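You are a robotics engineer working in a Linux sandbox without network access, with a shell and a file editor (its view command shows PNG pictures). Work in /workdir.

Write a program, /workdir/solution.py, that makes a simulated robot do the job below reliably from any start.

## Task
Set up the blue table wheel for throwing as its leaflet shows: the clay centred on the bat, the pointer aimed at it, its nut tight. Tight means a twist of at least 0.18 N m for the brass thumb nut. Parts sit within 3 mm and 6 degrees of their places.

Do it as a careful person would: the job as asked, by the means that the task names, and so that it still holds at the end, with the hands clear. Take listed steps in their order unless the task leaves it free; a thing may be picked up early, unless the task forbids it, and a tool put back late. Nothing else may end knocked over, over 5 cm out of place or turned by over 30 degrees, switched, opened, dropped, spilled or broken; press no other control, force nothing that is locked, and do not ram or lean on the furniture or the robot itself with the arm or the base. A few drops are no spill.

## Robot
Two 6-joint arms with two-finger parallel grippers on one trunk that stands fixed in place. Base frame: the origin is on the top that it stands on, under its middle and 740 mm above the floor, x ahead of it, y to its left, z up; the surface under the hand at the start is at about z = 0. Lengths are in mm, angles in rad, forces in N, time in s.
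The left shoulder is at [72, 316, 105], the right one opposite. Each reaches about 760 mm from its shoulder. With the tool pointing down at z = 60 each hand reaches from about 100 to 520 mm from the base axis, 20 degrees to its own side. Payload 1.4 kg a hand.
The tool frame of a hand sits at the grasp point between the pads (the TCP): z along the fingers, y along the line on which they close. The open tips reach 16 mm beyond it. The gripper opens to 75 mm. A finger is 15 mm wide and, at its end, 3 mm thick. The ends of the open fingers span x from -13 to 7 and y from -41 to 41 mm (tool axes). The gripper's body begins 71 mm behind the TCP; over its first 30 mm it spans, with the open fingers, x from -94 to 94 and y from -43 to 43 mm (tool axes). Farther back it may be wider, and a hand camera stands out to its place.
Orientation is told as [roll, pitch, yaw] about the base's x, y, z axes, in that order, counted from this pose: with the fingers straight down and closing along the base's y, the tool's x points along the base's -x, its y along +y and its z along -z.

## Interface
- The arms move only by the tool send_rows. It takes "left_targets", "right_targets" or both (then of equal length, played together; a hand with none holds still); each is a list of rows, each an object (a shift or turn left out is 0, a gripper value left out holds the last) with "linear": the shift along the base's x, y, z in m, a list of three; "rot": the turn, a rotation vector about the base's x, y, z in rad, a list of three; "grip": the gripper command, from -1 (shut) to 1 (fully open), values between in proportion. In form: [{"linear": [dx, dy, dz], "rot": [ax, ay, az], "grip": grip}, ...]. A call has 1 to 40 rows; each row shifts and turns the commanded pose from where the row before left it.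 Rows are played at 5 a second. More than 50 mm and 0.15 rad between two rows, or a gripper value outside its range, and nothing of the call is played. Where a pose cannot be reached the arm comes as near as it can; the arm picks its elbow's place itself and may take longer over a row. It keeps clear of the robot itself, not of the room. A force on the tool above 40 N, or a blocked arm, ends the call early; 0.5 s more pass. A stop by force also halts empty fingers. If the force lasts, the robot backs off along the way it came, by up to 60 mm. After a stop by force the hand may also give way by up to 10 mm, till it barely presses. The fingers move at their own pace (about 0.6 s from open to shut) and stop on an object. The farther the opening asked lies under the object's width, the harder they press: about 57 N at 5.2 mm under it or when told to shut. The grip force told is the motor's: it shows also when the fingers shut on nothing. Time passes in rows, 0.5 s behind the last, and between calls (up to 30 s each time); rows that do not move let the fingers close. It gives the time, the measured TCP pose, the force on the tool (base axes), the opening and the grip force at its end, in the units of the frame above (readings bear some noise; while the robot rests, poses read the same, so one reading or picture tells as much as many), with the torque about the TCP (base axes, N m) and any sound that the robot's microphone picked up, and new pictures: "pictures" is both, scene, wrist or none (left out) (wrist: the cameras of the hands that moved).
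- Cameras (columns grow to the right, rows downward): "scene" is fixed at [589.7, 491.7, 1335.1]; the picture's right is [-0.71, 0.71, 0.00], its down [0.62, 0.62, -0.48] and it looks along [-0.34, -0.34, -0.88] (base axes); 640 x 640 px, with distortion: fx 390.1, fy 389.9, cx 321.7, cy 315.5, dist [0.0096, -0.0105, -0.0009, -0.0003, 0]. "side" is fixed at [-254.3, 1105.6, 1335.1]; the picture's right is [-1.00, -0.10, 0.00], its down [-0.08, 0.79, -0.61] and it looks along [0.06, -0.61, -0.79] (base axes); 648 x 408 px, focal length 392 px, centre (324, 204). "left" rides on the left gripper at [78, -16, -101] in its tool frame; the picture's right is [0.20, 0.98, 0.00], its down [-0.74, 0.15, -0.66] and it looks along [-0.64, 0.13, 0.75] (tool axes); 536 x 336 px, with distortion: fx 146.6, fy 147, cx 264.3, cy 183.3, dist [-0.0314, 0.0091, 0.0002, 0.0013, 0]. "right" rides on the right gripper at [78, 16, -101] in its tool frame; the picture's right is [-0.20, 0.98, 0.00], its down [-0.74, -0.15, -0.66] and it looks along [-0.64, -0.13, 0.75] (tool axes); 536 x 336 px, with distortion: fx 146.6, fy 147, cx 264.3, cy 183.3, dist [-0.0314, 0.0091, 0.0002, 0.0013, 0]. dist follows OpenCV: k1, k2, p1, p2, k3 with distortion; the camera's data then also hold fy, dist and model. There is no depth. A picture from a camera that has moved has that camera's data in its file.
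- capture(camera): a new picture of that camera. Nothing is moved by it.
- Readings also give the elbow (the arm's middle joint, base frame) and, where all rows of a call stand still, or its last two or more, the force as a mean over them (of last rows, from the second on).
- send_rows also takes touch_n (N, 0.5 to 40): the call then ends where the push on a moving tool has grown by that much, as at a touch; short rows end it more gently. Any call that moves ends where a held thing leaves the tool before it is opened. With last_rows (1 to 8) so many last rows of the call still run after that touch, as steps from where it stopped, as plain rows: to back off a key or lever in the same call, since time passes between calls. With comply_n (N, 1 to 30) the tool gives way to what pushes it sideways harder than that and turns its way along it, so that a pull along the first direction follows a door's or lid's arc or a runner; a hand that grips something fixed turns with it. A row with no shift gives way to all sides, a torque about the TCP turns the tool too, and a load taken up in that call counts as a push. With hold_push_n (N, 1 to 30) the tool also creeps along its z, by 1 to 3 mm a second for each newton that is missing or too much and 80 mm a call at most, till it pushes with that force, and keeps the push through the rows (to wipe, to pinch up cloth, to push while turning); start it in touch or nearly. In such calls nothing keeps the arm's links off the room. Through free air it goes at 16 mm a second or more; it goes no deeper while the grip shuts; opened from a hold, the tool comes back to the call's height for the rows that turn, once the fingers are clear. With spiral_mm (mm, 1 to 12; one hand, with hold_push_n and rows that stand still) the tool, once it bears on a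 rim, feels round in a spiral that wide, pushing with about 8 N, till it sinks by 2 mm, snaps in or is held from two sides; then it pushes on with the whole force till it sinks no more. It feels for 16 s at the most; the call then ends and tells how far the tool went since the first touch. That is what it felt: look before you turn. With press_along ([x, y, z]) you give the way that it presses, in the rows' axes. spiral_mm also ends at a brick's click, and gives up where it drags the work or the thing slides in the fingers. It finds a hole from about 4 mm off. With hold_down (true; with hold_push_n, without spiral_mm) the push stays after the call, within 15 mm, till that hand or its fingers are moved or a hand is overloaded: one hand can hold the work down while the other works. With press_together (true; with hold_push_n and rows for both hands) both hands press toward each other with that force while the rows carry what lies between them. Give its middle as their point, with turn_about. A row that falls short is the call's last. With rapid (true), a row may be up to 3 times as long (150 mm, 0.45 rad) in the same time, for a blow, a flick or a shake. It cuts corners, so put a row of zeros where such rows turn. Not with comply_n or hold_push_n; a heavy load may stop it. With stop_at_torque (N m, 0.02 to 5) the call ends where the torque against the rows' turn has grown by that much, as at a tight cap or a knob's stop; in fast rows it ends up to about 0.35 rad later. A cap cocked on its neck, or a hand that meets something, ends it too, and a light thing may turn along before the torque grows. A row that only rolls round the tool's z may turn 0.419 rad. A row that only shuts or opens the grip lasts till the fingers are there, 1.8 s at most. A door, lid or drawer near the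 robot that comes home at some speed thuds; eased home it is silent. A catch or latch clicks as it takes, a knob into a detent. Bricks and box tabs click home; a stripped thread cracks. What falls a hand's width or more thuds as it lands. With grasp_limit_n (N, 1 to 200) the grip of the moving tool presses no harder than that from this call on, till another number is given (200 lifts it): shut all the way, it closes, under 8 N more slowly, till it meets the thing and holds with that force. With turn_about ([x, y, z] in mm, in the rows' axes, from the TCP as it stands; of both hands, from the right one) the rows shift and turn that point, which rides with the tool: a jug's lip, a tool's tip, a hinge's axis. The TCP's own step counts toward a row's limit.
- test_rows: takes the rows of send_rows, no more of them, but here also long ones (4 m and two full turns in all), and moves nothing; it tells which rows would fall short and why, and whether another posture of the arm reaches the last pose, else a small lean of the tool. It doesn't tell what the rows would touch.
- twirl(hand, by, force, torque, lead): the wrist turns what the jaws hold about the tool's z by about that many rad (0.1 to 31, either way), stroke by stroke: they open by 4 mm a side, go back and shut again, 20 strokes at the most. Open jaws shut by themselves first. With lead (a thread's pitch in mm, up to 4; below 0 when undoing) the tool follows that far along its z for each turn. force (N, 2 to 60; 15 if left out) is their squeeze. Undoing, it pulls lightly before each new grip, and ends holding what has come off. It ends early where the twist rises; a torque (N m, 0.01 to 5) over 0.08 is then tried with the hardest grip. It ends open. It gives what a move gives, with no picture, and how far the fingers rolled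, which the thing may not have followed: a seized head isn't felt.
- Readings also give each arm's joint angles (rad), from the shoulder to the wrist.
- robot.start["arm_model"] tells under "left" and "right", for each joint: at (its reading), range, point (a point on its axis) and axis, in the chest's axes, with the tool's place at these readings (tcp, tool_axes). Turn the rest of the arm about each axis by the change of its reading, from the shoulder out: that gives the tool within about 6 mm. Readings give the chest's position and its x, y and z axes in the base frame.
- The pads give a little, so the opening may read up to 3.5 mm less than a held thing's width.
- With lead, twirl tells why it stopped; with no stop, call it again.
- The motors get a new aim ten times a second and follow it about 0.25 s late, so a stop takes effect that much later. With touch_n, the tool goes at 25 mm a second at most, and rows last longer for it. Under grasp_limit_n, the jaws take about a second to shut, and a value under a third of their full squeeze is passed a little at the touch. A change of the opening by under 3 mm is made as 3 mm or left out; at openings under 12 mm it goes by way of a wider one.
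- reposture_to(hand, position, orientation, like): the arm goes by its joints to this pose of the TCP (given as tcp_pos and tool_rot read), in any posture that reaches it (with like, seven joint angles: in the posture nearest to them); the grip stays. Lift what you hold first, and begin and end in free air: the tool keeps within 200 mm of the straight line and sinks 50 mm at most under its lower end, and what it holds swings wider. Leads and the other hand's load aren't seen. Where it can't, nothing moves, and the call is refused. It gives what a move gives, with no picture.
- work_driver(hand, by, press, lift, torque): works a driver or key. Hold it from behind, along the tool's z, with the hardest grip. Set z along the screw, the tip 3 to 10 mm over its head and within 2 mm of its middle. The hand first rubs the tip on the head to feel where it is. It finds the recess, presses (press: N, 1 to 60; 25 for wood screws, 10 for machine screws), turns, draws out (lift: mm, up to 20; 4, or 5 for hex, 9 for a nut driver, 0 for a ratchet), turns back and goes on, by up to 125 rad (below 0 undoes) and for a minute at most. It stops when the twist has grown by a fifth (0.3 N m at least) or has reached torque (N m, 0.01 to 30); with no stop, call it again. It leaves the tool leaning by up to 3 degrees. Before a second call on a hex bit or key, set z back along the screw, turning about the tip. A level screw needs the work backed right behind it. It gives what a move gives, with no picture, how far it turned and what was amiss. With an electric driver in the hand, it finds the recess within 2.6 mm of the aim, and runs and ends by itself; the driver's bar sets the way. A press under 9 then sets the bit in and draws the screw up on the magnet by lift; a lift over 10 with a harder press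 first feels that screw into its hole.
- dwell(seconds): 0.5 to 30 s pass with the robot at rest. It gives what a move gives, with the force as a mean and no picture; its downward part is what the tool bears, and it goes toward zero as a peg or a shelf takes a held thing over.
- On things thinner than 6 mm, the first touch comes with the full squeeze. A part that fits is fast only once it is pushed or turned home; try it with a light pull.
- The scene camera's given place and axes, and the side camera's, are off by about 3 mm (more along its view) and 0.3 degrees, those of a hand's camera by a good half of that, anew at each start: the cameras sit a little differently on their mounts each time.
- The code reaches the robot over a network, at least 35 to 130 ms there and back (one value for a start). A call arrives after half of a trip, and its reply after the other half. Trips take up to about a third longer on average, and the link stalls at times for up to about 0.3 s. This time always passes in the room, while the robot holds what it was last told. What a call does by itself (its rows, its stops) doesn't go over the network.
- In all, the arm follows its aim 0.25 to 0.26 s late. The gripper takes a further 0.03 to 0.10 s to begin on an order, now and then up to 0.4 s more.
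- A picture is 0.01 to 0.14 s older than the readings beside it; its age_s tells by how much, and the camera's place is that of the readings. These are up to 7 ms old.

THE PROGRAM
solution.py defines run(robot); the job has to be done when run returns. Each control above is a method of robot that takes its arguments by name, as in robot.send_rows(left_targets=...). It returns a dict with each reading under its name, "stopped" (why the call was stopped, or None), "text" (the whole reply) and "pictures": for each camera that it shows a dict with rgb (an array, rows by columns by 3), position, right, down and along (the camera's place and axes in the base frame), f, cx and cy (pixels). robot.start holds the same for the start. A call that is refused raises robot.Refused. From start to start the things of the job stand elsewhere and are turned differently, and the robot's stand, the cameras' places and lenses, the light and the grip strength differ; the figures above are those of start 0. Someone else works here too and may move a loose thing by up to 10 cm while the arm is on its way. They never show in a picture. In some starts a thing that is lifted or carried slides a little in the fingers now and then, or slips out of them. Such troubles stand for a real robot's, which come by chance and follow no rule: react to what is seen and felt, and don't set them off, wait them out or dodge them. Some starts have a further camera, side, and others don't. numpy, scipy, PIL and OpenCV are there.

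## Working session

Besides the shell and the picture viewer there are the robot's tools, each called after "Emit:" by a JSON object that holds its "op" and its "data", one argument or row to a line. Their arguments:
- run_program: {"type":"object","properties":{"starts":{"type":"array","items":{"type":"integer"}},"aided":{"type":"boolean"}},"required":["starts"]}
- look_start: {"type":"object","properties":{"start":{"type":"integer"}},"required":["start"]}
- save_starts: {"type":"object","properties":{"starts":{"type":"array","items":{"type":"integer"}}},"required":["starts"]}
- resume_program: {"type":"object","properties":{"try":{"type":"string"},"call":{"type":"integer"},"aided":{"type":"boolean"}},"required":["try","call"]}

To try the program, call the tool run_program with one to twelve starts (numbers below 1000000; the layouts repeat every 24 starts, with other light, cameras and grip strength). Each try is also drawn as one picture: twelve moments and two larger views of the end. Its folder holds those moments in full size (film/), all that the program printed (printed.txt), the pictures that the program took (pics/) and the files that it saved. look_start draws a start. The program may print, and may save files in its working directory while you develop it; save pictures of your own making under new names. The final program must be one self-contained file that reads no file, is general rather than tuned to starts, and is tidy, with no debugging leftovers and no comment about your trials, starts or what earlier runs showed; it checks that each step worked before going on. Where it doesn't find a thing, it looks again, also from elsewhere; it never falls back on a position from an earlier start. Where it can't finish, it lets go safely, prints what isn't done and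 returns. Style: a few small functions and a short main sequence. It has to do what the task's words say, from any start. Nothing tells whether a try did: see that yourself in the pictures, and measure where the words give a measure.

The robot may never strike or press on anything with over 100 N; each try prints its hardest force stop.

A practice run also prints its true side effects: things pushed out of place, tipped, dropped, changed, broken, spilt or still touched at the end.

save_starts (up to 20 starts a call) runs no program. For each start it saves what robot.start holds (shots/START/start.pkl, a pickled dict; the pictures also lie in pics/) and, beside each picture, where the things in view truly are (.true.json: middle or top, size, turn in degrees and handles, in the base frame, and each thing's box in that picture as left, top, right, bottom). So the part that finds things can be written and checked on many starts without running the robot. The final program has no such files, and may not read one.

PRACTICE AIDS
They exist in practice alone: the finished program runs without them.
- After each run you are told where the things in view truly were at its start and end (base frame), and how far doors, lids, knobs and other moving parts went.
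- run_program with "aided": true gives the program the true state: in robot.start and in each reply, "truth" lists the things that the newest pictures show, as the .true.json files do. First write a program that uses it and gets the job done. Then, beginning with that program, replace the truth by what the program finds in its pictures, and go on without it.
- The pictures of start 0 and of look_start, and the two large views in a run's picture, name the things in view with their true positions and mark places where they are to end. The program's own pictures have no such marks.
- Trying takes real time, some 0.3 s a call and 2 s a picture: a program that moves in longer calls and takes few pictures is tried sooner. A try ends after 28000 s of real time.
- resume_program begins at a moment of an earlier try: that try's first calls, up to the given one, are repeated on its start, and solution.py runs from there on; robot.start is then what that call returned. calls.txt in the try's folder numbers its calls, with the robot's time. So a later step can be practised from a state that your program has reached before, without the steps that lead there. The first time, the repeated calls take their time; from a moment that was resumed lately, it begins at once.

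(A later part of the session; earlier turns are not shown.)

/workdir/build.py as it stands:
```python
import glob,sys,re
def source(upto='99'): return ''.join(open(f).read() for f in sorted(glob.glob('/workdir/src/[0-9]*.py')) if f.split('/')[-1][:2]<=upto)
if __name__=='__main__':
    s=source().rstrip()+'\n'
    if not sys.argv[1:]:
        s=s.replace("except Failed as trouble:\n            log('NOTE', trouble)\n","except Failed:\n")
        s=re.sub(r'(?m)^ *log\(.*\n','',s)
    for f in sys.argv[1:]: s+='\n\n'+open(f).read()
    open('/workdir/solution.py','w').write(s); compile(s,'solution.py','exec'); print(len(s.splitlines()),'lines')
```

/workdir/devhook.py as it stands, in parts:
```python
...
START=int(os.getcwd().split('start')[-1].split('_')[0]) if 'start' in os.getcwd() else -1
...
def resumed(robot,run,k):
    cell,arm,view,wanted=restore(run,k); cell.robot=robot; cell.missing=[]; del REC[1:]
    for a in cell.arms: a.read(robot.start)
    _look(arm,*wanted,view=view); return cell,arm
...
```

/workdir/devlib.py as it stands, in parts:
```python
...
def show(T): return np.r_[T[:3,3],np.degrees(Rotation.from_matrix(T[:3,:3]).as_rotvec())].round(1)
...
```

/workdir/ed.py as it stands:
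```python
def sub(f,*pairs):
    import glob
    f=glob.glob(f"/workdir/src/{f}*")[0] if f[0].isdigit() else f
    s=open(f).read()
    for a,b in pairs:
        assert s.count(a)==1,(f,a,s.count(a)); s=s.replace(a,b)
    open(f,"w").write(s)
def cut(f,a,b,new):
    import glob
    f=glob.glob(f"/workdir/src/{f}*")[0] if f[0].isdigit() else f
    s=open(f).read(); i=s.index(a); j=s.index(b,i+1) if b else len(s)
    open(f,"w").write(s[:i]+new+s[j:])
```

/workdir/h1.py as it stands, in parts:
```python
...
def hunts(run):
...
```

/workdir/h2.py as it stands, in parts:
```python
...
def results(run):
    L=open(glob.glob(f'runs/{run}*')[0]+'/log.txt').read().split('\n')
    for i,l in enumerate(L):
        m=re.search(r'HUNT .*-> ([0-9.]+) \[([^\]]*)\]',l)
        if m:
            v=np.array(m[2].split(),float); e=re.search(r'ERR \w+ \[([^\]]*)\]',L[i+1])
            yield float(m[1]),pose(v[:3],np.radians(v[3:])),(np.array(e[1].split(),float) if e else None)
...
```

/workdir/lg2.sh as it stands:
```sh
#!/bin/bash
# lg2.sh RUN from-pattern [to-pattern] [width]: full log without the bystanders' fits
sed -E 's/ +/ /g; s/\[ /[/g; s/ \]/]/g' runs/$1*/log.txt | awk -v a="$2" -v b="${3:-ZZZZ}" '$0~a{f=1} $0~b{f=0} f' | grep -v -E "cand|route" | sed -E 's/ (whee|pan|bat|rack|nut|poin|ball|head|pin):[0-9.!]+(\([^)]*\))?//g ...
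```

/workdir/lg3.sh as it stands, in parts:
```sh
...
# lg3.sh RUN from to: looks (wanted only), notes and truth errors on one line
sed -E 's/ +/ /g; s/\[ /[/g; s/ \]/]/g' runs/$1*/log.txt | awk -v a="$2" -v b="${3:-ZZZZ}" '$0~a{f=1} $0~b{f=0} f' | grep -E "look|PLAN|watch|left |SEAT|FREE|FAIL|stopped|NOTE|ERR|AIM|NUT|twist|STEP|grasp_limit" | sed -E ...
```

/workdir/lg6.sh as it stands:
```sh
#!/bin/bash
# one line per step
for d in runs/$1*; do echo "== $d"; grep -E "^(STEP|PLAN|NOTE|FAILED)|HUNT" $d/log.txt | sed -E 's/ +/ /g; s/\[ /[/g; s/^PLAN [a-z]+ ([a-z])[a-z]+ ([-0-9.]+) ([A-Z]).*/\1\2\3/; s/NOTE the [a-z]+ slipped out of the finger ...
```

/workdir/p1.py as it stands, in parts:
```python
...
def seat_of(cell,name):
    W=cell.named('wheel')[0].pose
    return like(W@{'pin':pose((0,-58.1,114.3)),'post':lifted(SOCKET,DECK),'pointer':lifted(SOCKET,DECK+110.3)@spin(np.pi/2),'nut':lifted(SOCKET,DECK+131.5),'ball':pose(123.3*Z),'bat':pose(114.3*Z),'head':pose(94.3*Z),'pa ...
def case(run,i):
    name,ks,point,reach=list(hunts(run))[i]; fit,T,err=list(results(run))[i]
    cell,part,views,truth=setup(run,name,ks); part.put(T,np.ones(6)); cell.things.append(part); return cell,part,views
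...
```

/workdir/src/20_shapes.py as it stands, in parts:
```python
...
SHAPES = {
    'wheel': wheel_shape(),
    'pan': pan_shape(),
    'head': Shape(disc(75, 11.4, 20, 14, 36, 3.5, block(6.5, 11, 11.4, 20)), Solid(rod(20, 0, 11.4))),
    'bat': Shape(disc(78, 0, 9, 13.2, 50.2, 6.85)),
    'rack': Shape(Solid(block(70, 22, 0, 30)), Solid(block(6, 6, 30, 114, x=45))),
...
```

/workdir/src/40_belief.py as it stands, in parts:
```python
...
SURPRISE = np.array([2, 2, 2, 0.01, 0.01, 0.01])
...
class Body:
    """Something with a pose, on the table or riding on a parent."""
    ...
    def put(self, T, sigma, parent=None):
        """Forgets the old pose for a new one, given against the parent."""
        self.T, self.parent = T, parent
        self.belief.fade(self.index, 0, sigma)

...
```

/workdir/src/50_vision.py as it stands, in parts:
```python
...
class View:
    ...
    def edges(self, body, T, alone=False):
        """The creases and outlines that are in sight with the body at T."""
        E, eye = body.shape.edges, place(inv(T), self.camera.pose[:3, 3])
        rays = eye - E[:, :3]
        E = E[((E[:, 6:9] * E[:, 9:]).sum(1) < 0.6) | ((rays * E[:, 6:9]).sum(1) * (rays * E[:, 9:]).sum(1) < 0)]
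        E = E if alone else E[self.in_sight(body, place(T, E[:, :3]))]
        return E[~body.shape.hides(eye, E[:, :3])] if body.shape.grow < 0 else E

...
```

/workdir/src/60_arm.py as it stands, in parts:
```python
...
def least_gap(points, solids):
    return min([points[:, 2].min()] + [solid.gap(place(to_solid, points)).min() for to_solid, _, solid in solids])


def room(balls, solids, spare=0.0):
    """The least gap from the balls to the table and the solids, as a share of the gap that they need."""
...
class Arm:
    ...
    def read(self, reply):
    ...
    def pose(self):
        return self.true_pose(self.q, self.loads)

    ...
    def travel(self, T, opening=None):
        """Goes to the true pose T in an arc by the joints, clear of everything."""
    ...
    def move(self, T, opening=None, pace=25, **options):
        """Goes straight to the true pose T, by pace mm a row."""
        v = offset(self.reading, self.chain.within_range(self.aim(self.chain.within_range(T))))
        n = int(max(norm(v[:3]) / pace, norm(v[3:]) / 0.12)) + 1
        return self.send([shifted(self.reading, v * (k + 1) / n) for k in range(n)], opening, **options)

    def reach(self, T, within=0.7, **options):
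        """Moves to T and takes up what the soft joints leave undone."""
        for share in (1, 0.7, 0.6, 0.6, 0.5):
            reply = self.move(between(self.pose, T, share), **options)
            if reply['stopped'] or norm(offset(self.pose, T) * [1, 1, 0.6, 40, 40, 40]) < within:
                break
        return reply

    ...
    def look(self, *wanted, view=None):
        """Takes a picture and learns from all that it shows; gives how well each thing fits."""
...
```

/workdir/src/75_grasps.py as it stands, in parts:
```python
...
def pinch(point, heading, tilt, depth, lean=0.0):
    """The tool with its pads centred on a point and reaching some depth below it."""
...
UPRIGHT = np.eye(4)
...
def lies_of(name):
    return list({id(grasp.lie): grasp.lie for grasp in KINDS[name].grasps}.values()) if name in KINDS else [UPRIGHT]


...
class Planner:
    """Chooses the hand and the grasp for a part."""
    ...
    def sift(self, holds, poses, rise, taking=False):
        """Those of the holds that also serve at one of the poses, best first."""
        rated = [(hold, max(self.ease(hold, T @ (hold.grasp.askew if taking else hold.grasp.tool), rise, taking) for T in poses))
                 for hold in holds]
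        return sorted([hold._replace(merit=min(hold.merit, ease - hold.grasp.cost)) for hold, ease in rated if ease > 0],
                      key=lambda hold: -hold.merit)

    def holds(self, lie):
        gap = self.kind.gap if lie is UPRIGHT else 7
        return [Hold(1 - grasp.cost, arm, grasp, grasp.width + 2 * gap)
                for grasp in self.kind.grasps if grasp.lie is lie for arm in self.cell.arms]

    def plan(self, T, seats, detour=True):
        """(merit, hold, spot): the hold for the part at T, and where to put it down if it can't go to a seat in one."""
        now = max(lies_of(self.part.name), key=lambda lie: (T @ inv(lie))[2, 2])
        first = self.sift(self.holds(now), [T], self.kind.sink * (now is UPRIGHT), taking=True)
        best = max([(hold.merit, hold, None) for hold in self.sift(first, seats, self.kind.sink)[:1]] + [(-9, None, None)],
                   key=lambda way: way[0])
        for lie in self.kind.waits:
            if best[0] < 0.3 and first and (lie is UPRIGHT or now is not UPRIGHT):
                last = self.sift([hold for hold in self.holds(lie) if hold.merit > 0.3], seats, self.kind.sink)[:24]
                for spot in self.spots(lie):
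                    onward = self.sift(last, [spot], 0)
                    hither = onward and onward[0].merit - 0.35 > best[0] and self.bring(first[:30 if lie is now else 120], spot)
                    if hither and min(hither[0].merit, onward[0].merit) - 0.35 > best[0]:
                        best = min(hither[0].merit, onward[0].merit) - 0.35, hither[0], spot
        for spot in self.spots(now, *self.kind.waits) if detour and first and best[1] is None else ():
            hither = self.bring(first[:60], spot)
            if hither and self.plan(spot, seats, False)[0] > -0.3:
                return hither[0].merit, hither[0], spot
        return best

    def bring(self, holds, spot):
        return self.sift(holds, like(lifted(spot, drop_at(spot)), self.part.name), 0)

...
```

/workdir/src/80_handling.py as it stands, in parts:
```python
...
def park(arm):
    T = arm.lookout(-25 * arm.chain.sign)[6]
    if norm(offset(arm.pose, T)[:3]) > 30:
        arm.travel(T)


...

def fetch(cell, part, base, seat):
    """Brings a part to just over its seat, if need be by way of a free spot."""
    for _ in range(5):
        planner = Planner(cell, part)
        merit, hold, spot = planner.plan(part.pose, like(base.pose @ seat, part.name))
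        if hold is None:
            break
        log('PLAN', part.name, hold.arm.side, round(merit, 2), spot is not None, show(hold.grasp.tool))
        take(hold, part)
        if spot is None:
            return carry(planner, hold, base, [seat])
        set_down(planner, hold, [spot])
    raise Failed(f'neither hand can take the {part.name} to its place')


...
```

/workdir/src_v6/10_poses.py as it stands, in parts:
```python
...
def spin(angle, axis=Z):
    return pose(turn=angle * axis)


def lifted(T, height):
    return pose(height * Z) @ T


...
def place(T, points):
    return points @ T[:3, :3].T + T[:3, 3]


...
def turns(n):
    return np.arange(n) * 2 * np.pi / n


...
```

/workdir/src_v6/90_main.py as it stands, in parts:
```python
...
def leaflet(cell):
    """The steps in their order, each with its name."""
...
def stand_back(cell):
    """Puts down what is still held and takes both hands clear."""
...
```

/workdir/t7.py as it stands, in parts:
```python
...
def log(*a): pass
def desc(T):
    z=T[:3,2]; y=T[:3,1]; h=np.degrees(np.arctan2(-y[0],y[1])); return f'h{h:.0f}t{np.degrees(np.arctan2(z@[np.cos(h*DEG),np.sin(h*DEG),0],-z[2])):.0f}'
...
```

View /workdir/v/l.png

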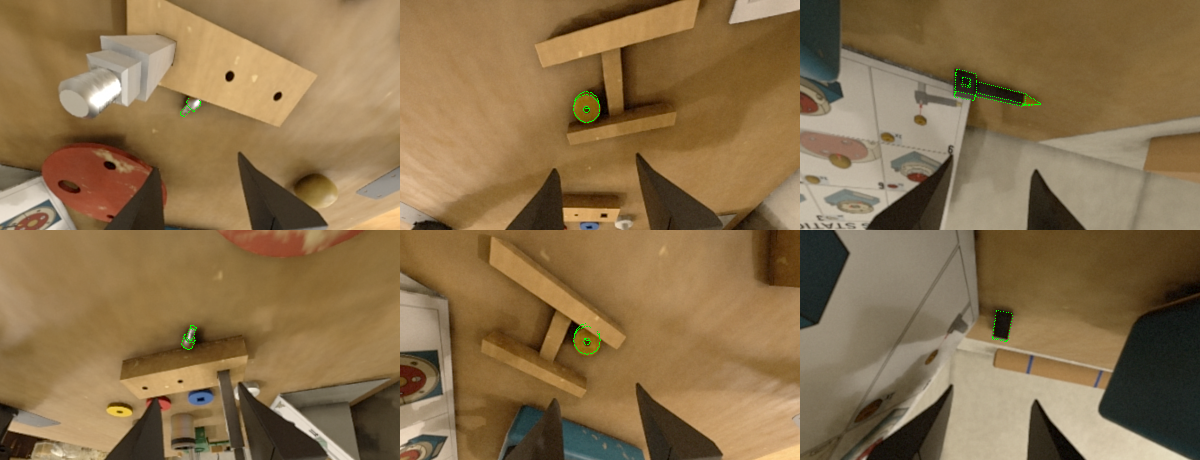

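```bash
cd /workdir && ./lg2.sh 046_start135 "PLAN pin left 0.22" "NOTE" 175 | grep -v watch | sed -E 's/ want \[[^]]*\]//; s/ M \[[^]]*\]//; s/ t[0-9.]+ / /' | awk '/grasp_limit/{f=1} f' | head -48; grep -E "PLAN pin" runs/046_start135/log.txt; cat o1.out o2.out
```

```text
307 l n1 {'grasp_limit_n': 200} at [406.5 44.3 50.4] lag [-0.1 -0.7 -0.5] F [2.1 -1.7 1.6] w 12.6 56.8 
308 l n3 at [407. 44.6 67.4] lag [0.5 0.2 -1.1] F [0.2 -0.5 -0.2] w 12.6 56.9 
309 l n1 at [407. 43.3 83.8] lag [0.1 -1.3 1.4] F [-1. 1. -0.7] w 12.6 56.7 
 look310 l [0.3 0. 0.1 -0.1 -0.1 0.1] PIN*:0.42 post:0.66
 ERR pin [2.8 -0.6 1. 79. 72.]
311 l n40 at [369.1 375.7 159.6] lag [-0.5 1.8 -0.6] F [0.8 0.6 0.8] w 12.6 57.2 
312 l n2 at [367.5 374.2 155.1] lag [-0.4 -0.7 0.2] F [-0.1 1. 0.9] w 12.6 57.0 
 look313 l [0.1 -0.2 -0.7 -0.1 0.1 0.] PIN*:0.32 HEAD:0.70 rest:0.34
 ERR pin [-1.3 3. -1.1 0.7 37.] head [0. 0.1 0.4 0.1 0.]
314 l n1 {'touch_n': 15} at [369. 373.6 151.4] lag [0.3 0.7 1.5] F [0.2 0.8 0.1] w 12.6 57.0 
 look315 l [-0.1 0.6 -0. 0. 0. 0.1] PIN*:0.34 HEAD:0.78 rest:0.59
 ERR pin [-1.2 2.9 -1.1 0.2 36.] head [0. 0.1 0.4 0.2 0.]
316 l n2 {'touch_n': 15} at [368.7 371.4 143.8] lag [0. -1.6 -0.1] F [-0.3 0.4 0.4] w 12.6 57.6 
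317 l n1 {'touch_n': 15} at [368.9 372. 143.2] lag [0.2 -0.5 -0.6] F [-1. 0.1 0.1] w 12.6 56.7 
318 l n1 {'touch_n': 15} at [368.3 373.5 143.2] lag [-0.5 0.9 -0.4] F [0.7 -0.6 -0.3] w 12.6 57.0 
319 l n1 {'touch_n': 15} at [368.8 372.8 143.6] lag [0.3 -0.4 0.] F [-1.1 -1.2 -0.9] w 12.6 57.2 
 look320 l [0.1 -0.3 0.3 0.1 -0. -0.1] PIN*:0.53 HEAD:0.64 post:0.81
 ERR pin [-0.8 2.5 -0.3 0.3 36.] head [0.1 0.2 0.4 0.6 0.]
321 l n11 {'touch_n': np.int64(5)} at [374.8 375. 136.1] lag [6.1 2. 12.] F [-0.5 -0.3 0.3] w 12.6 56.8 @ 11 (left hand): TOU
 look322 l [-0.1 -0.7 0. -0.1 0. -0.2] PIN*:0.00 HEAD:0.00 post:0.72
 ERR pin [-1.4 3.4 -0.6 2.5 36.] head [0.1 0.1 0.4 0.6 1.]
 left [6.29 1.35 8.84]
323 l n4 at [373.7 374.3 149.1] lag [-1.2 -0.1 -2.3] F [-0.4 -0.2 0.1] w 12.6 57.1 
 look324 l [-0.1 0. -0.4 -0. 0.1 0.] PIN*:0.54 HEAD:0.83
 ERR pin [-1.7 2.4 -1.1 2.2 36.] head [0. 0.4 0.4 0.2 0.]
325 r n40 at [436. 223.2 233.3] lag [0.2 -0.9 1.9] F [-0.4 0. 1.1] w 75.0 0.0 
326 r n11 at [416.5 241.3 182.6] lag [0.9 0.7 -0.7] F [-0.7 -0.1 0.5] w 75.0 0.0 
 look327 r [-0.3 -0.4 1.9 0.2 -0. 0.1] WHEE:0.77
 ERR
 look328 l [-0.1 0. -0. -0. 0. 0.] PIN*:0.51 HEAD:0.86
 ERR pin [-1.1 2.6 0.1 2.6 36.] head [-0.1 0.5 0.4 0.2 0.]
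 look329 r [0.1 -0.1 -0. -0. 0. -0.] HEAD:0.95 PIN:0.55
 ERR head [-0.2 0.5 0.3 0.2 0.] pin [-1. 2.6 0.1 2.4 36.]
330 l n2 {'touch_n': 15} at [367.8 372.9 150.7] lag [-0.1 -0.4 1.1] F [-0.6 -0.8 -2.2] w 12.6 57.2 
 look331 l [0. -0.1 0.1 0. 0. -0.] PIN*:0.34 HEAD:0.80 rest:0.72 post:0.88
 ERR pin [-1.1 2.9 -0.1 0.1 36.] head [-0.3 0.5 0.3 0.4 0.]
 look332 r [0. -0. -0. -0. 0. 0.] HEAD:0.95 PIN:0.52
 ERR head [-0.3 0.5 0.2 0.3 0.] pin [-1.2 2.9 -0.1 0.3 36.]
333 l n2 {'touch_n': 15} at [366.7 373.3 142.4] lag [-1. -0. -1.1] F [-0.5 -0.9 0.5] w 12.6 57.1 
334 l n1 {'touch_n': 15} at [367.8 373.6 142.] lag [0.4 0.3 -1.2] F [-0.9 -0.1 0.9] w 12.6 56.7 
335 l n1 {'touch_n': 15} at [368. 372.9 142.6] lag [0.3 -0.5 -0.3] F [1.1 -0.2 -0.5] w 12.6 57.1 
336 l n1 {'touch_n': 15} at [368. 372.9 142.6] lag [0.2 -0.2 -0.5] F [0.8 0.2 -0.2] w 12.6 57.0 
337 l n1 {'touch_n': 15} at [367.7 374.3 142.8] lag [-0.1 1.2 -0.2] F [0.2 -0.1 -1.5] w 12.6 57.0 
 look338 l [-0.1 -0.5 -0.3 -0. 0.1 -0.] PIN*:0.58 HEAD:0.91 rest:0.36 post:0.81
 ERR pin [-0.6 3. -0.5 0.3 36.] head [-0.4 0.7 0.3 0.3 0.]
 look339 r [0.1 0. 0. -0. -0. -0.] HEAD:0.93 PIN:0.54
 ERR head [-0.5 0.7 0.3 0.3 0.] pin [-0.5 3. -0.6 0.3 36.]
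340 l n10 {'touch_n': np.int64(5)} at [371.8 374.2 136.8] lag [4.3 0.8 12.9] F [-0.4 -0.4 -0.6] w 12.6 57.0 @ 10 (left hand)
PLAN pin left 0.92 False [ -2.4   0.   19.5   0.  160.    0. ]
PLAN pin left 0.92 False [ -1.2  -2.1  19.5 -81.  140.4  14.3]
PLAN pin left 0.83 False [ -3.6   0.   19.4   0.  150.    0. ]
PLAN pin left 0.22 False [-12.2   0.   13.9   0.  110.    0. ]
PLAN pin left 0.29 False [-12.    0.   13.8   0.  115.    0. ]
PLAN pin left -0.18 True [ -12.4    0.     6.2 -115.7    0.  -137.9]
PLAN pin left 0.82 False [-12.2   0.   13.9   0.  110.    0. ]
```

```bash
cd /workdir && python - <<'E'
from ed import *
sub('75',('''    def plan(self, T, seats, detour=True):
        """(merit, hold, spot): the hold for the part at T, and where to put it down if it can't go to a seat in one."""
        now = max(lies_of(self.part.name), key=lambda lie: (T @ inv(lie))[2, 2])
        first = self.sift(self.holds(now), [T], self.kind.sink * (now is UPRIGHT), taking=True)
''','''    def takes(self, T):
        """How the part rests at T, and the holds with which it can be taken from there."""
        lie = max(lies_of(self.part.name), key=lambda lie: (T @ inv(lie))[2, 2])
        return lie, self.sift(self.holds(lie), [T], self.kind.sink * (lie is UPRIGHT), taking=True)

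    def plan(self, T, seats, detour=True):
        """(merit, hold, spot): the hold for the part at T, and where to put it down if it can't go to a seat in one."""
        now, first = self.takes(T)
'''),
('''    def bring(self, holds, spot):''','''    def drags(self):
        """Ways to draw the part along under the fingertips: merit, arm, the tool against the part and the shift."""
        T, points = self.part.pose, place(self.part.pose, self.part.shape.edges[:, :3])
        top = points[points[:, 2] > points[:, 2].max() - 1.5].mean(0)
        for length, angle in itertools.product((35, 70), turns(16)):
            path = np.outer(np.linspace(0, length, 8), spin(angle)[:3, 0])
            if min(least_gap(points[::3] + shift + 2 * Z, self.solids) for shift in path[1:]) > 0:
                gain = np.log(len(self.takes(pose(path[-1]) @ T)[1]) + 2)
                for arm, heading, tilt in itertools.product(self.cell.arms, turns(12), (-0.3, 0, 0.3, 0.6, 0.9)):
                    tips = pinch(top, heading, tilt, 0)
                    if arm.ease(tips, 0, self.solids) > 0:
                        ease = min(arm.ease(pose(shift) @ tips, 0, self.solids) for shift in (25 * Z, *path[::-2], path[0]))
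                        yield gain * ease * (1 - abs(tilt) / 3), arm, inv(T) @ tips, path[-1]

    def bring(self, holds, spot):'''))
sub('80',('''def fetch(cell, part, base, seat):''','''def drag_out(planner):
    """Draws a part that lies too close to something toward more room."""
    part, (merit, arm, tips, shift) = planner.part, max(planner.drags(), key=lambda way: way[0], default=[0] * 4)
    if merit > 0:
        log('NOTE drag', arm.side, round(merit, 2), shift)
        park(arm.other)
        arm.travel(lifted(part.pose @ tips, 25), 0)
        for height in (15, 4):
            arm.look(part)
            arm.reach(lifted(part.pose @ tips, height), pace=6, touch_n=10)
        if arm.move(lifted(arm.pose, -9), pace=2, touch_n=3)['stopped']:
            arm.move(pose(shift) @ arm.pose, pace=5, hold_push_n=3, press_along=[0, 0, -1])
            part.put(pose(shift) @ part.pose, SURPRISE)
        arm.move(lifted(arm.pose, 30))


def fetch(cell, part, base, seat):'''),
('''        if hold is None:
            break
''','''        if hold is None:
            if not part.parent:
                drag_out(planner)
            break
'''))
E
cat > p3.py <<'E'
exec(open('p1.py').read().split("if __name__=='__main__':\n  ims")[0])
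for run,i in zip(A[::2],A[1::2]):
    cell,part,views=case(run,int(i)); P=Planner(cell,part); t=time.time(); W=sorted(P.drags(),key=lambda w:-w[0]); print(part.name,len(W),f'{time.time()-t:.0f}s')
    for m,a,tips,sh in W[:1]: print('  ',round(m,2),a.side,desc(part.pose@tips),sh,P.plan(pose(sh)@part.pose,seat_of(cell,part.name))[0])
E
python p3.py 046_start112 48 046_start115 53 046_start135 53; cat o1.out o2.out
```

```text
pin 252 17s
   5.17 right h90t0 [-64.67  26.79   0.  ] 0.5083333333333334
nut 162 7s
   4.9 right h120t0 [-70.   0.   0.] 0.8333333333333334
pointer 20 2s
   1.13 left h0t52 [-64.67 -26.79   0.  ] 0.5833333333333333
```

```bash
cd /workdir && cat x13.py | head -20; python - <<'E'
import sys; sys.argv=['x']
exec(open('/workdir/p1.py').read().split("if __name__=='__main__':\n  ims")[0])
for run,i in (('046_start112',19),('046_start115',39),('046_start135',25)):
    name,ks,point,reach=list(hunts(run))[i]; fit,T,err=list(results(run))[i]; print(run,name,ks[-1],list(map(float,show(T))),err)
E
```

```text
def go(robot):
    cell,arm=resumed(robot,'037_start106',196); steps=leaflet(cell); steps['bat'](); stand_back(cell)
046_start112 pin 417 [414.0, -249.5, 6.2, 91.2, 51.9, -91.3] [-0.9 -1.8 -0.3 89.9 90. ]
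046_start115 nut 970 [469.0, -115.1, 0.3, -0.1, 0.0, 20.1] [-1.  -1.5  0.7  0.2  0. ]
046_start135 pointer 979 [579.8, 628.5, 12.9, -71.8, -70.1, 74.1] [ 1.8  0.9  1.1 90.9 90. ]
```

```bash
cd /workdir && cat > x14.py <<'E'
def go(robot):
    run,name,k,v,stepname={112:('046_start112','pin',417,[414.0,-249.5,6.2,91.2,51.9,-91.3],'second pin'),115:('046_start115','nut',970,[469,-115.1,.3,0,0,20.1],'nut'),135:('046_start135','pointer',979,[579.8,628.5,12.9,-71.8,-70.1,74.1],'pointer')}[START]
    cell,arm=resumed(robot,run,k); cell.things.append(Body(cell.belief,pose(v[:3],np.radians(v[3:])),[1,1,.3,.01,.01,.01],None,SHAPES[name],name))
    log('STEP',stepname); leaflet(cell)[stepname](); stand_back(cell)
E
python build.py devhook.py x14.py; sleep 500; cat o1.out o2.out
```

```text
2052 lines
046_start120 8pin3 -55>+54 | 9pin5 -50>-0 | 10pin3 -62>+55 | 11pin5 -46>-0 | 12pin3 -53>-57 | 13pin5 -63>-0 | 14pin3 -65>-0 | 15pin5 -50>-0 | 16pin3 -75>+49 | 17pin5 -70>-0 | 20pin3 +79>+78 | 21pin5 +78>+73
045_start107 8pin3 +64>+68 | 9pin5 +61>+63 | 10pin3 +52>-49 | 11pin5 +61>+64 | 12pin3 -66>+80 | 13pin5 -43>-0 | 14pin3 +66>+69 | 15pin5 +65>-57 | 18bal3 +71>+61 | 19bal5 +68>+60 | 20pos3 +89>+87 | 21pos5 +86>+86 | 22poi3 +84>+76 | 23poi5 +84>+74 | 24nut3 +79>+79 | 25nut5 +75>+73
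046_start112 6pin3 +74>+56 | 7pin5 +71>+56 | 8pin3 -50>+68 | 9pin5 -41>-0 | 10pin3 -54>+52 | 11pin5 -59>-0 | 12pin3 -53>+59 | 13pin5 -48>-0 | 14pin3 -46>+61 | 15pin5 -67>-0 | 16pin3 -45>+60 | 17pin5 -46>-0 | 18pin3 +65>+60 | 19pin5 +64>+63 | 51bal3 +78>+73 | 52bal5 -66>+51 | 53bal3 +77>+62 | 54bal5 +76>+65 | 55pos3 +81>+80 | 56pos5 +72>+70 | 57poi3 +74>+62 | 58poi5 +68>+57 | 59nut3 +79>+65 | 60nut5 +74>+55
```

Emit:
{"op": "resume_program", "data": {
  "try": "046_start112",
  "call": 417,
  "aided": true
}}

```text
start 112: the program ran to its end; ended at 1532 s after 113 calls; force stops 0; side effects: none; picture: runs/047_start112/film.png
truly, at the start (base frame, mm): splash pan half middle [293.0, 341.0, 20.0], turned 4.0 degrees; splash pan half middle [379.0, 493.0, 20.0], turned 0.0 degrees; aluminium head middle [317.0, -95.0, 10.0], turned -88.0 degrees; small red bat middle [494.0, -111.0, 33.0], turned -94.0 degrees; stiff clay ball middle [196.0, -193.0, 22.0], turned -92.0 degrees; bat pin middle [355.0, -286.0, 29.0], turned -88.0 degrees; bat pin middle [400.0, -284.0, 29.0], turned -88.0 degrees; gauge post middle [450.0, -283.0, 72.0], turned -88.0 degrees; gauge pointer middle [555.0, 246.0, 8.0], turned -93.0 degrees; brass thumb nut middle [635.0, -212.0, 7.0], turned -91.0 degrees; pin rack middle [405.0, -284.0, 15.0], turned -88.0 degrees; blue bar die middle [416.0, -370.0, 5.0], turned -90.0 degrees; red strap die middle [338.0, -370.0, 5.0], turned -90.0 degrees; white piston middle [495.0, -370.0, 19.0], turned -90.0 degrees; banded barrel middle [360.0, -460.0, 37.0], turned -90.0 degrees; table wheel middle [380.0, 130.0, 56.0], turned -90.0 degrees
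truly, at the end (base frame, mm): splash pan half middle [319.0, 129.0, 86.0], turned 91.0 degrees; splash pan half middle [442.0, 130.0, 86.0], turned -90.0 degrees; aluminium head middle [380.0, 130.0, 104.0], turned -90.0 degrees; small red bat middle [494.0, -111.0, 33.0], turned -94.0 degrees; stiff clay ball middle [196.0, -193.0, 22.0], turned -92.0 degrees; bat pin middle [380.0, 187.0, 113.0], turned 1.0 degrees; bat pin middle [380.0, 72.0, 113.0], turned 178.0 degrees; gauge post middle [451.0, -283.0, 72.0], turned -89.0 degrees; gauge pointer middle [555.0, 246.0, 8.0], turned -93.0 degrees; brass thumb nut middle [635.0, -212.0, 7.0], turned -91.0 degrees; banded barrel middle [360.0, -460.0, 37.0], turned -90.0 degrees; red strap die middle [338.0, -370.0, 5.0], turned -90.0 degrees; die ring middle [265.0, -460.0, 7.0], turned -90.0 degrees; yellow coil die middle [260.0, -370.0, 5.0], turned -90.0 degrees; blue bar die middle [416.0, -370.0, 5.0], turned -90.0 degrees; clay slug middle [475.0, -455.0, 24.0], turned -90.0 degrees
```

```bash
cd /workdir && ./lg6.sh 047; ./lg2.sh 047 "NOTE drag" "NOTE neither" 200 | tail -7;  cat o1.out o2.out
```

```text
== runs/047_start112
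 second pin !drag right 5.15 [-64.67 26.79 0. ] !neither hand can take the pin to its place H3:0.62 H5:0.63 r0.08T r0.69F !pin is not where it was put H3:0.67 H5:0.74 
7 t1230.2 r n1 {'touch_n': 10} at [411.5 -251.6 42.5] want [0. -0.2 0.5] lag [0.1 0.1 -0.] F [1.5 0.3 -0.4] M [0.02, 0.04, 0.02] w 0.0 40.4 
 look8 r [-0.1 0.1 -0.4 0.1 0. 0.] PIN:0.00 rest:0.65 post:0.77
 ERR pin [-0.7 -1.4 0.1 89.9 90.]
9 t1232.2 r n2 {'touch_n': 10} at [411.9 -252. 32.4] want [-0.5 0.1 -11.2] lag [0.4 -0.2 0.3] F [-0.2 -0.6 -0.2] M [0.03, 0.04, 0.02] w 0.0 40.2 
10 t1234.0 r n5 {'touch_n': 3} at [411.8 -251.9 28.6] want [-0.1 0.1 -9.] lag [-0.1 0. 5.2] F [-0.3 -0.2 0.2] M [-0.03, 0.03, 0.0] w 0.0 40.0 @ 5 (right hand): TOUCH
11 t1237.6 r n15 {'hold_push_n': 3, 'press_along': [0, 0, -1]} at [354.2 -228.8 16.9] want [-65.6 26.9 0.] lag [6.9 -3.9 -12.2] F [2. -1.8 1.4] M [-0.01, -0.04, 0.0] w 0.0 39.8 
12 t1238.6 r n2 at [346.2 -225.7 41.8] want [0.4 -0.2 30.1] lag [-8.2 3.3 -5.] F [0. -0.4 -1.] M [-0.02, -0.01, 0.01] w 0.0 39.9 
046_start120 8pin3 -55>+54 | 9pin5 -50>-0 | 10pin3 -62>+55 | 11pin5 -46>-0 | 12pin3 -53>-57 | 13pin5 -63>-0 | 14pin3 -65>-0 | 15pin5 -50>-0 | 16pin3 -75>+49 | 17pin5 -70>-0 | 20pin3 +79>+78 | 21pin5 +78>+73
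045_start107 8pin3 +64>+68 | 9pin5 +61>+63 | 10pin3 +52>-49 | 11pin5 +61>+64 | 12pin3 -66>+80 | 13pin5 -43>-0 | 14pin3 +66>+69 | 15pin5 +65>-57 | 18bal3 +71>+61 | 19bal5 +68>+60 | 20pos3 +89>+87 | 21pos5 +86>+86 | 22poi3 +84>+76 | 23poi5 +84>+74 | 24nut3 +79>+79 | 25nut5 +75>+73
045_start109 9pin3 +63>+67 | 10pin5 +73>+75 | 11pin3 +69>+71 | 12pin5 +66>+65 | 15bal3 +73>+66 | 16bal5 +76>+63 | 17pos3 -74>+88 | 18pos5 -72>-42 | 19pos3 -0>-69 | 20pos3 -74>-0 | 21pos5 -0>-53 | 22pos3 -29>-0 | 23pos3 -59>-0 | 24pos5 -66>-55 | 25pos3 -72>-69 | 26pos5 -78>-85 | 27pos3 -75>-64 | 28pos5 -71>-46 | 29pos3 -65>-71 | 30pos5 -32>-81
046_start112 6pin3 +74>+56 | 7pin5 +71>+56 | 8pin3 -50>+68 | 9pin5 -41>-0 | 10pin3 -54>+52 | 11pin5 -59>-0 | 12pin3 -53>+59 | 13pin5 -48>-0 | 14pin3 -46>+61 | 15pin5 -67>-0 | 16pin3 -45>+60 | 17pin5 -46>-0 | 18pin3 +65>+60 | 19pin5 +64>+63 | 51bal3 +78>+73 | 52bal5 -66>+51 | 53bal3 +77>+62 | 54bal5 +76>+65 | 55pos3 +81>+80 | 56pos5 +72>+70 | 57poi3 +74>+62 | 58poi5 +68>+57 | 59nut3 +79>+65 | 60nut5 +74>+55
```

```bash
cd /workdir && ls && ls runs | tail -8 && wc -l src/*.py && ps aux | grep python | head; tail -30 o1.out; tail -30 o2.out
```

```text
a0.py
a1.py
a2.py
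a3.py
a4.py
b1.py
b2.py
b3.py
ba.py
ba0.pkl
ba1.pkl
ba2.pkl
ba2.py
ba3.py
base0.py
build.py
c0.py
c1.py
c2.py
c3.py
cm.py
cm2.py
d1.py
d2.py
d3.py
d4.py
devhook.py
devlib.py
dv.py
e1.py
e2.py
e3.py
e4.py
ed.py
f1.py
f2.py
f3.py
fb.py
ff.py
fin.py
fin2.py
fin3.py
fin4.py
fz.py
g1.py
g2.py
g3.py
g4.py
h0.py
h1.py
h1a.out
h2.py
h3.py
h4.py
h5.py
ha_a.out
ha_b.out
hb_a.out
hb_b.out
hd_045_start107.pkl
hd_046_start112.pkl
hs.py
k0.py
kfit.py
kin.py
lf.py
lf2.py
lg.sh
lg2.sh
lg3.sh
lg4.sh
lg5.sh
lg6.sh
m1.py
m1a.out
m2.py
m3.py
m4.py
m5.py
mL.pkl
m_035_start111.pkl
m_035_start77.pkl
m_035_start90.pkl
m_035_start92.pkl
m_035_start96.pkl
m_035_start97.pkl
models0.py
mont.py
o1.out
o2.out
o3.py
ortho.py
ovm.py
p1.py
p2.py
p3.py
pics
q1.py
r1.py
rp.py
runs
s1.out
s1.py
shots
sl.py
solution.py
src
src_v1
src_v2
src_v3
src_v4
src_v5
src_v6
st1.py
st2.py
st2a.out
st2b.out
st3.py
st3a.out
st3b.out
start0
survey.py
t1.py
t2.py
t3.py
t4.py
t5.py
t6.py
t7.out
t7.py
t7a.out
t7b.out
t8.out
t8.py
t8a.out
t9.py
tbl.py
v
x1.py
x10.py
x11.py
x12.py
x13.py
x14.py
x2.py
x3.py
x4.py
x5.py
x6.py
x7.py
x8.py
x9.py
xdrop.py
zm.py
045_start109
045_start114
046_start109
046_start112
046_start115
046_start120
046_start135
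047_start112
  103 src/10_poses.py
  162 src/20_shapes.py
   82 src/30_kinematics.py
   99 src/40_belief.py
  215 src/50_vision.py
  268 src/60_arm.py
  220 src/70_cell.py
  205 src/75_grasps.py
  442 src/80_handling.py
  132 src/85_nut.py
   59 src/90_main.py
 1987 total
agent     7329  0.0  0.0   4320  2692 ?        S    04:45   0:00 grep python
046_start120 8pin3 -55>+54 | 9pin5 -50>-0 | 10pin3 -62>+55 | 11pin5 -46>-0 | 12pin3 -53>-57 | 13pin5 -63>-0 | 14pin3 -65>-0 | 15pin5 -50>-0 | 16pin3 -75>+49 | 17pin5 -70>-0 | 20pin3 +79>+78 | 21pin5 +78>+73
045_start107 8pin3 +64>+68 | 9pin5 +61>+63 | 10pin3 +52>-49 | 11pin5 +61>+64 | 12pin3 -66>+80 | 13pin5 -43>-0 | 14pin3 +66>+69 | 15pin5 +65>-57 | 18bal3 +71>+61 | 19bal5 +68>+60 | 20pos3 +89>+87 | 21pos5 +86>+86 | 22poi3 +84>+76 | 23poi5 +84>+74 | 24nut3 +79>+79 | 25nut5 +75>+73
045_start109 9pin3 +63>+67 | 10pin5 +73>+75 | 11pin3 +69>+71 | 12pin5 +66>+65 | 15bal3 +73>+66 | 16bal5 +76>+63 | 17pos3 -74>+88 | 18pos5 -72>-42 | 19pos3 -0>-69 | 20pos3 -74>-0 | 21pos5 -0>-53 | 22pos3 -29>-0 | 23pos3 -59>-0 | 24pos5 -66>-55 | 25pos3 -72>-69 | 26pos5 -78>-85 | 27pos3 -75>-64 | 28pos5 -71>-46 | 29pos3 -65>-71 | 30pos5 -32>-81
046_start109 6pin3 +79>+68 | 7pin5 +72>+59 | 8pin3 +71>+68 | 9pin5 +66>+68 | 10pin3 +77>+64 | 11pin5 +81>+64 | 16bal3 +72>+66 | 17bal5 +76>+64 | 18pos3 -66>+88 | 19pos5 -62>-40 | 20pos3 +87>+83 | 21pos5 +83>+80 | 22poi3 +72>+62 | 23poi5 +65>+54 | 24poi3 +87>+75 | 25poi5 +85>+70 | 26nut3 +82>+72 | 27nut5 +77>+64
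046_start112 6pin3 +74>+56 | 7pin5 +71>+56 | 8pin3 -50>+68 | 9pin5 -41>-0 | 10pin3 -54>+52 | 11pin5 -59>-0 | 12pin3 -53>+59 | 13pin5 -48>-0 | 14pin3 -46>+61 | 15pin5 -67>-0 | 16pin3 -45>+60 | 17pin5 -46>-0 | 18pin3 +65>+60 | 19pin5 +64>+63 | 51bal3 +78>+73 | 52bal5 -66>+51 | 53bal3 +77>+62 | 54bal5 +76>+65 | 55pos3 +81>+80 | 56pos5 +72>+70 | 57poi3 +74>+62 | 58poi5 +68>+57 | 59nut3 +79>+65 | 60nut5 +74>+55
```

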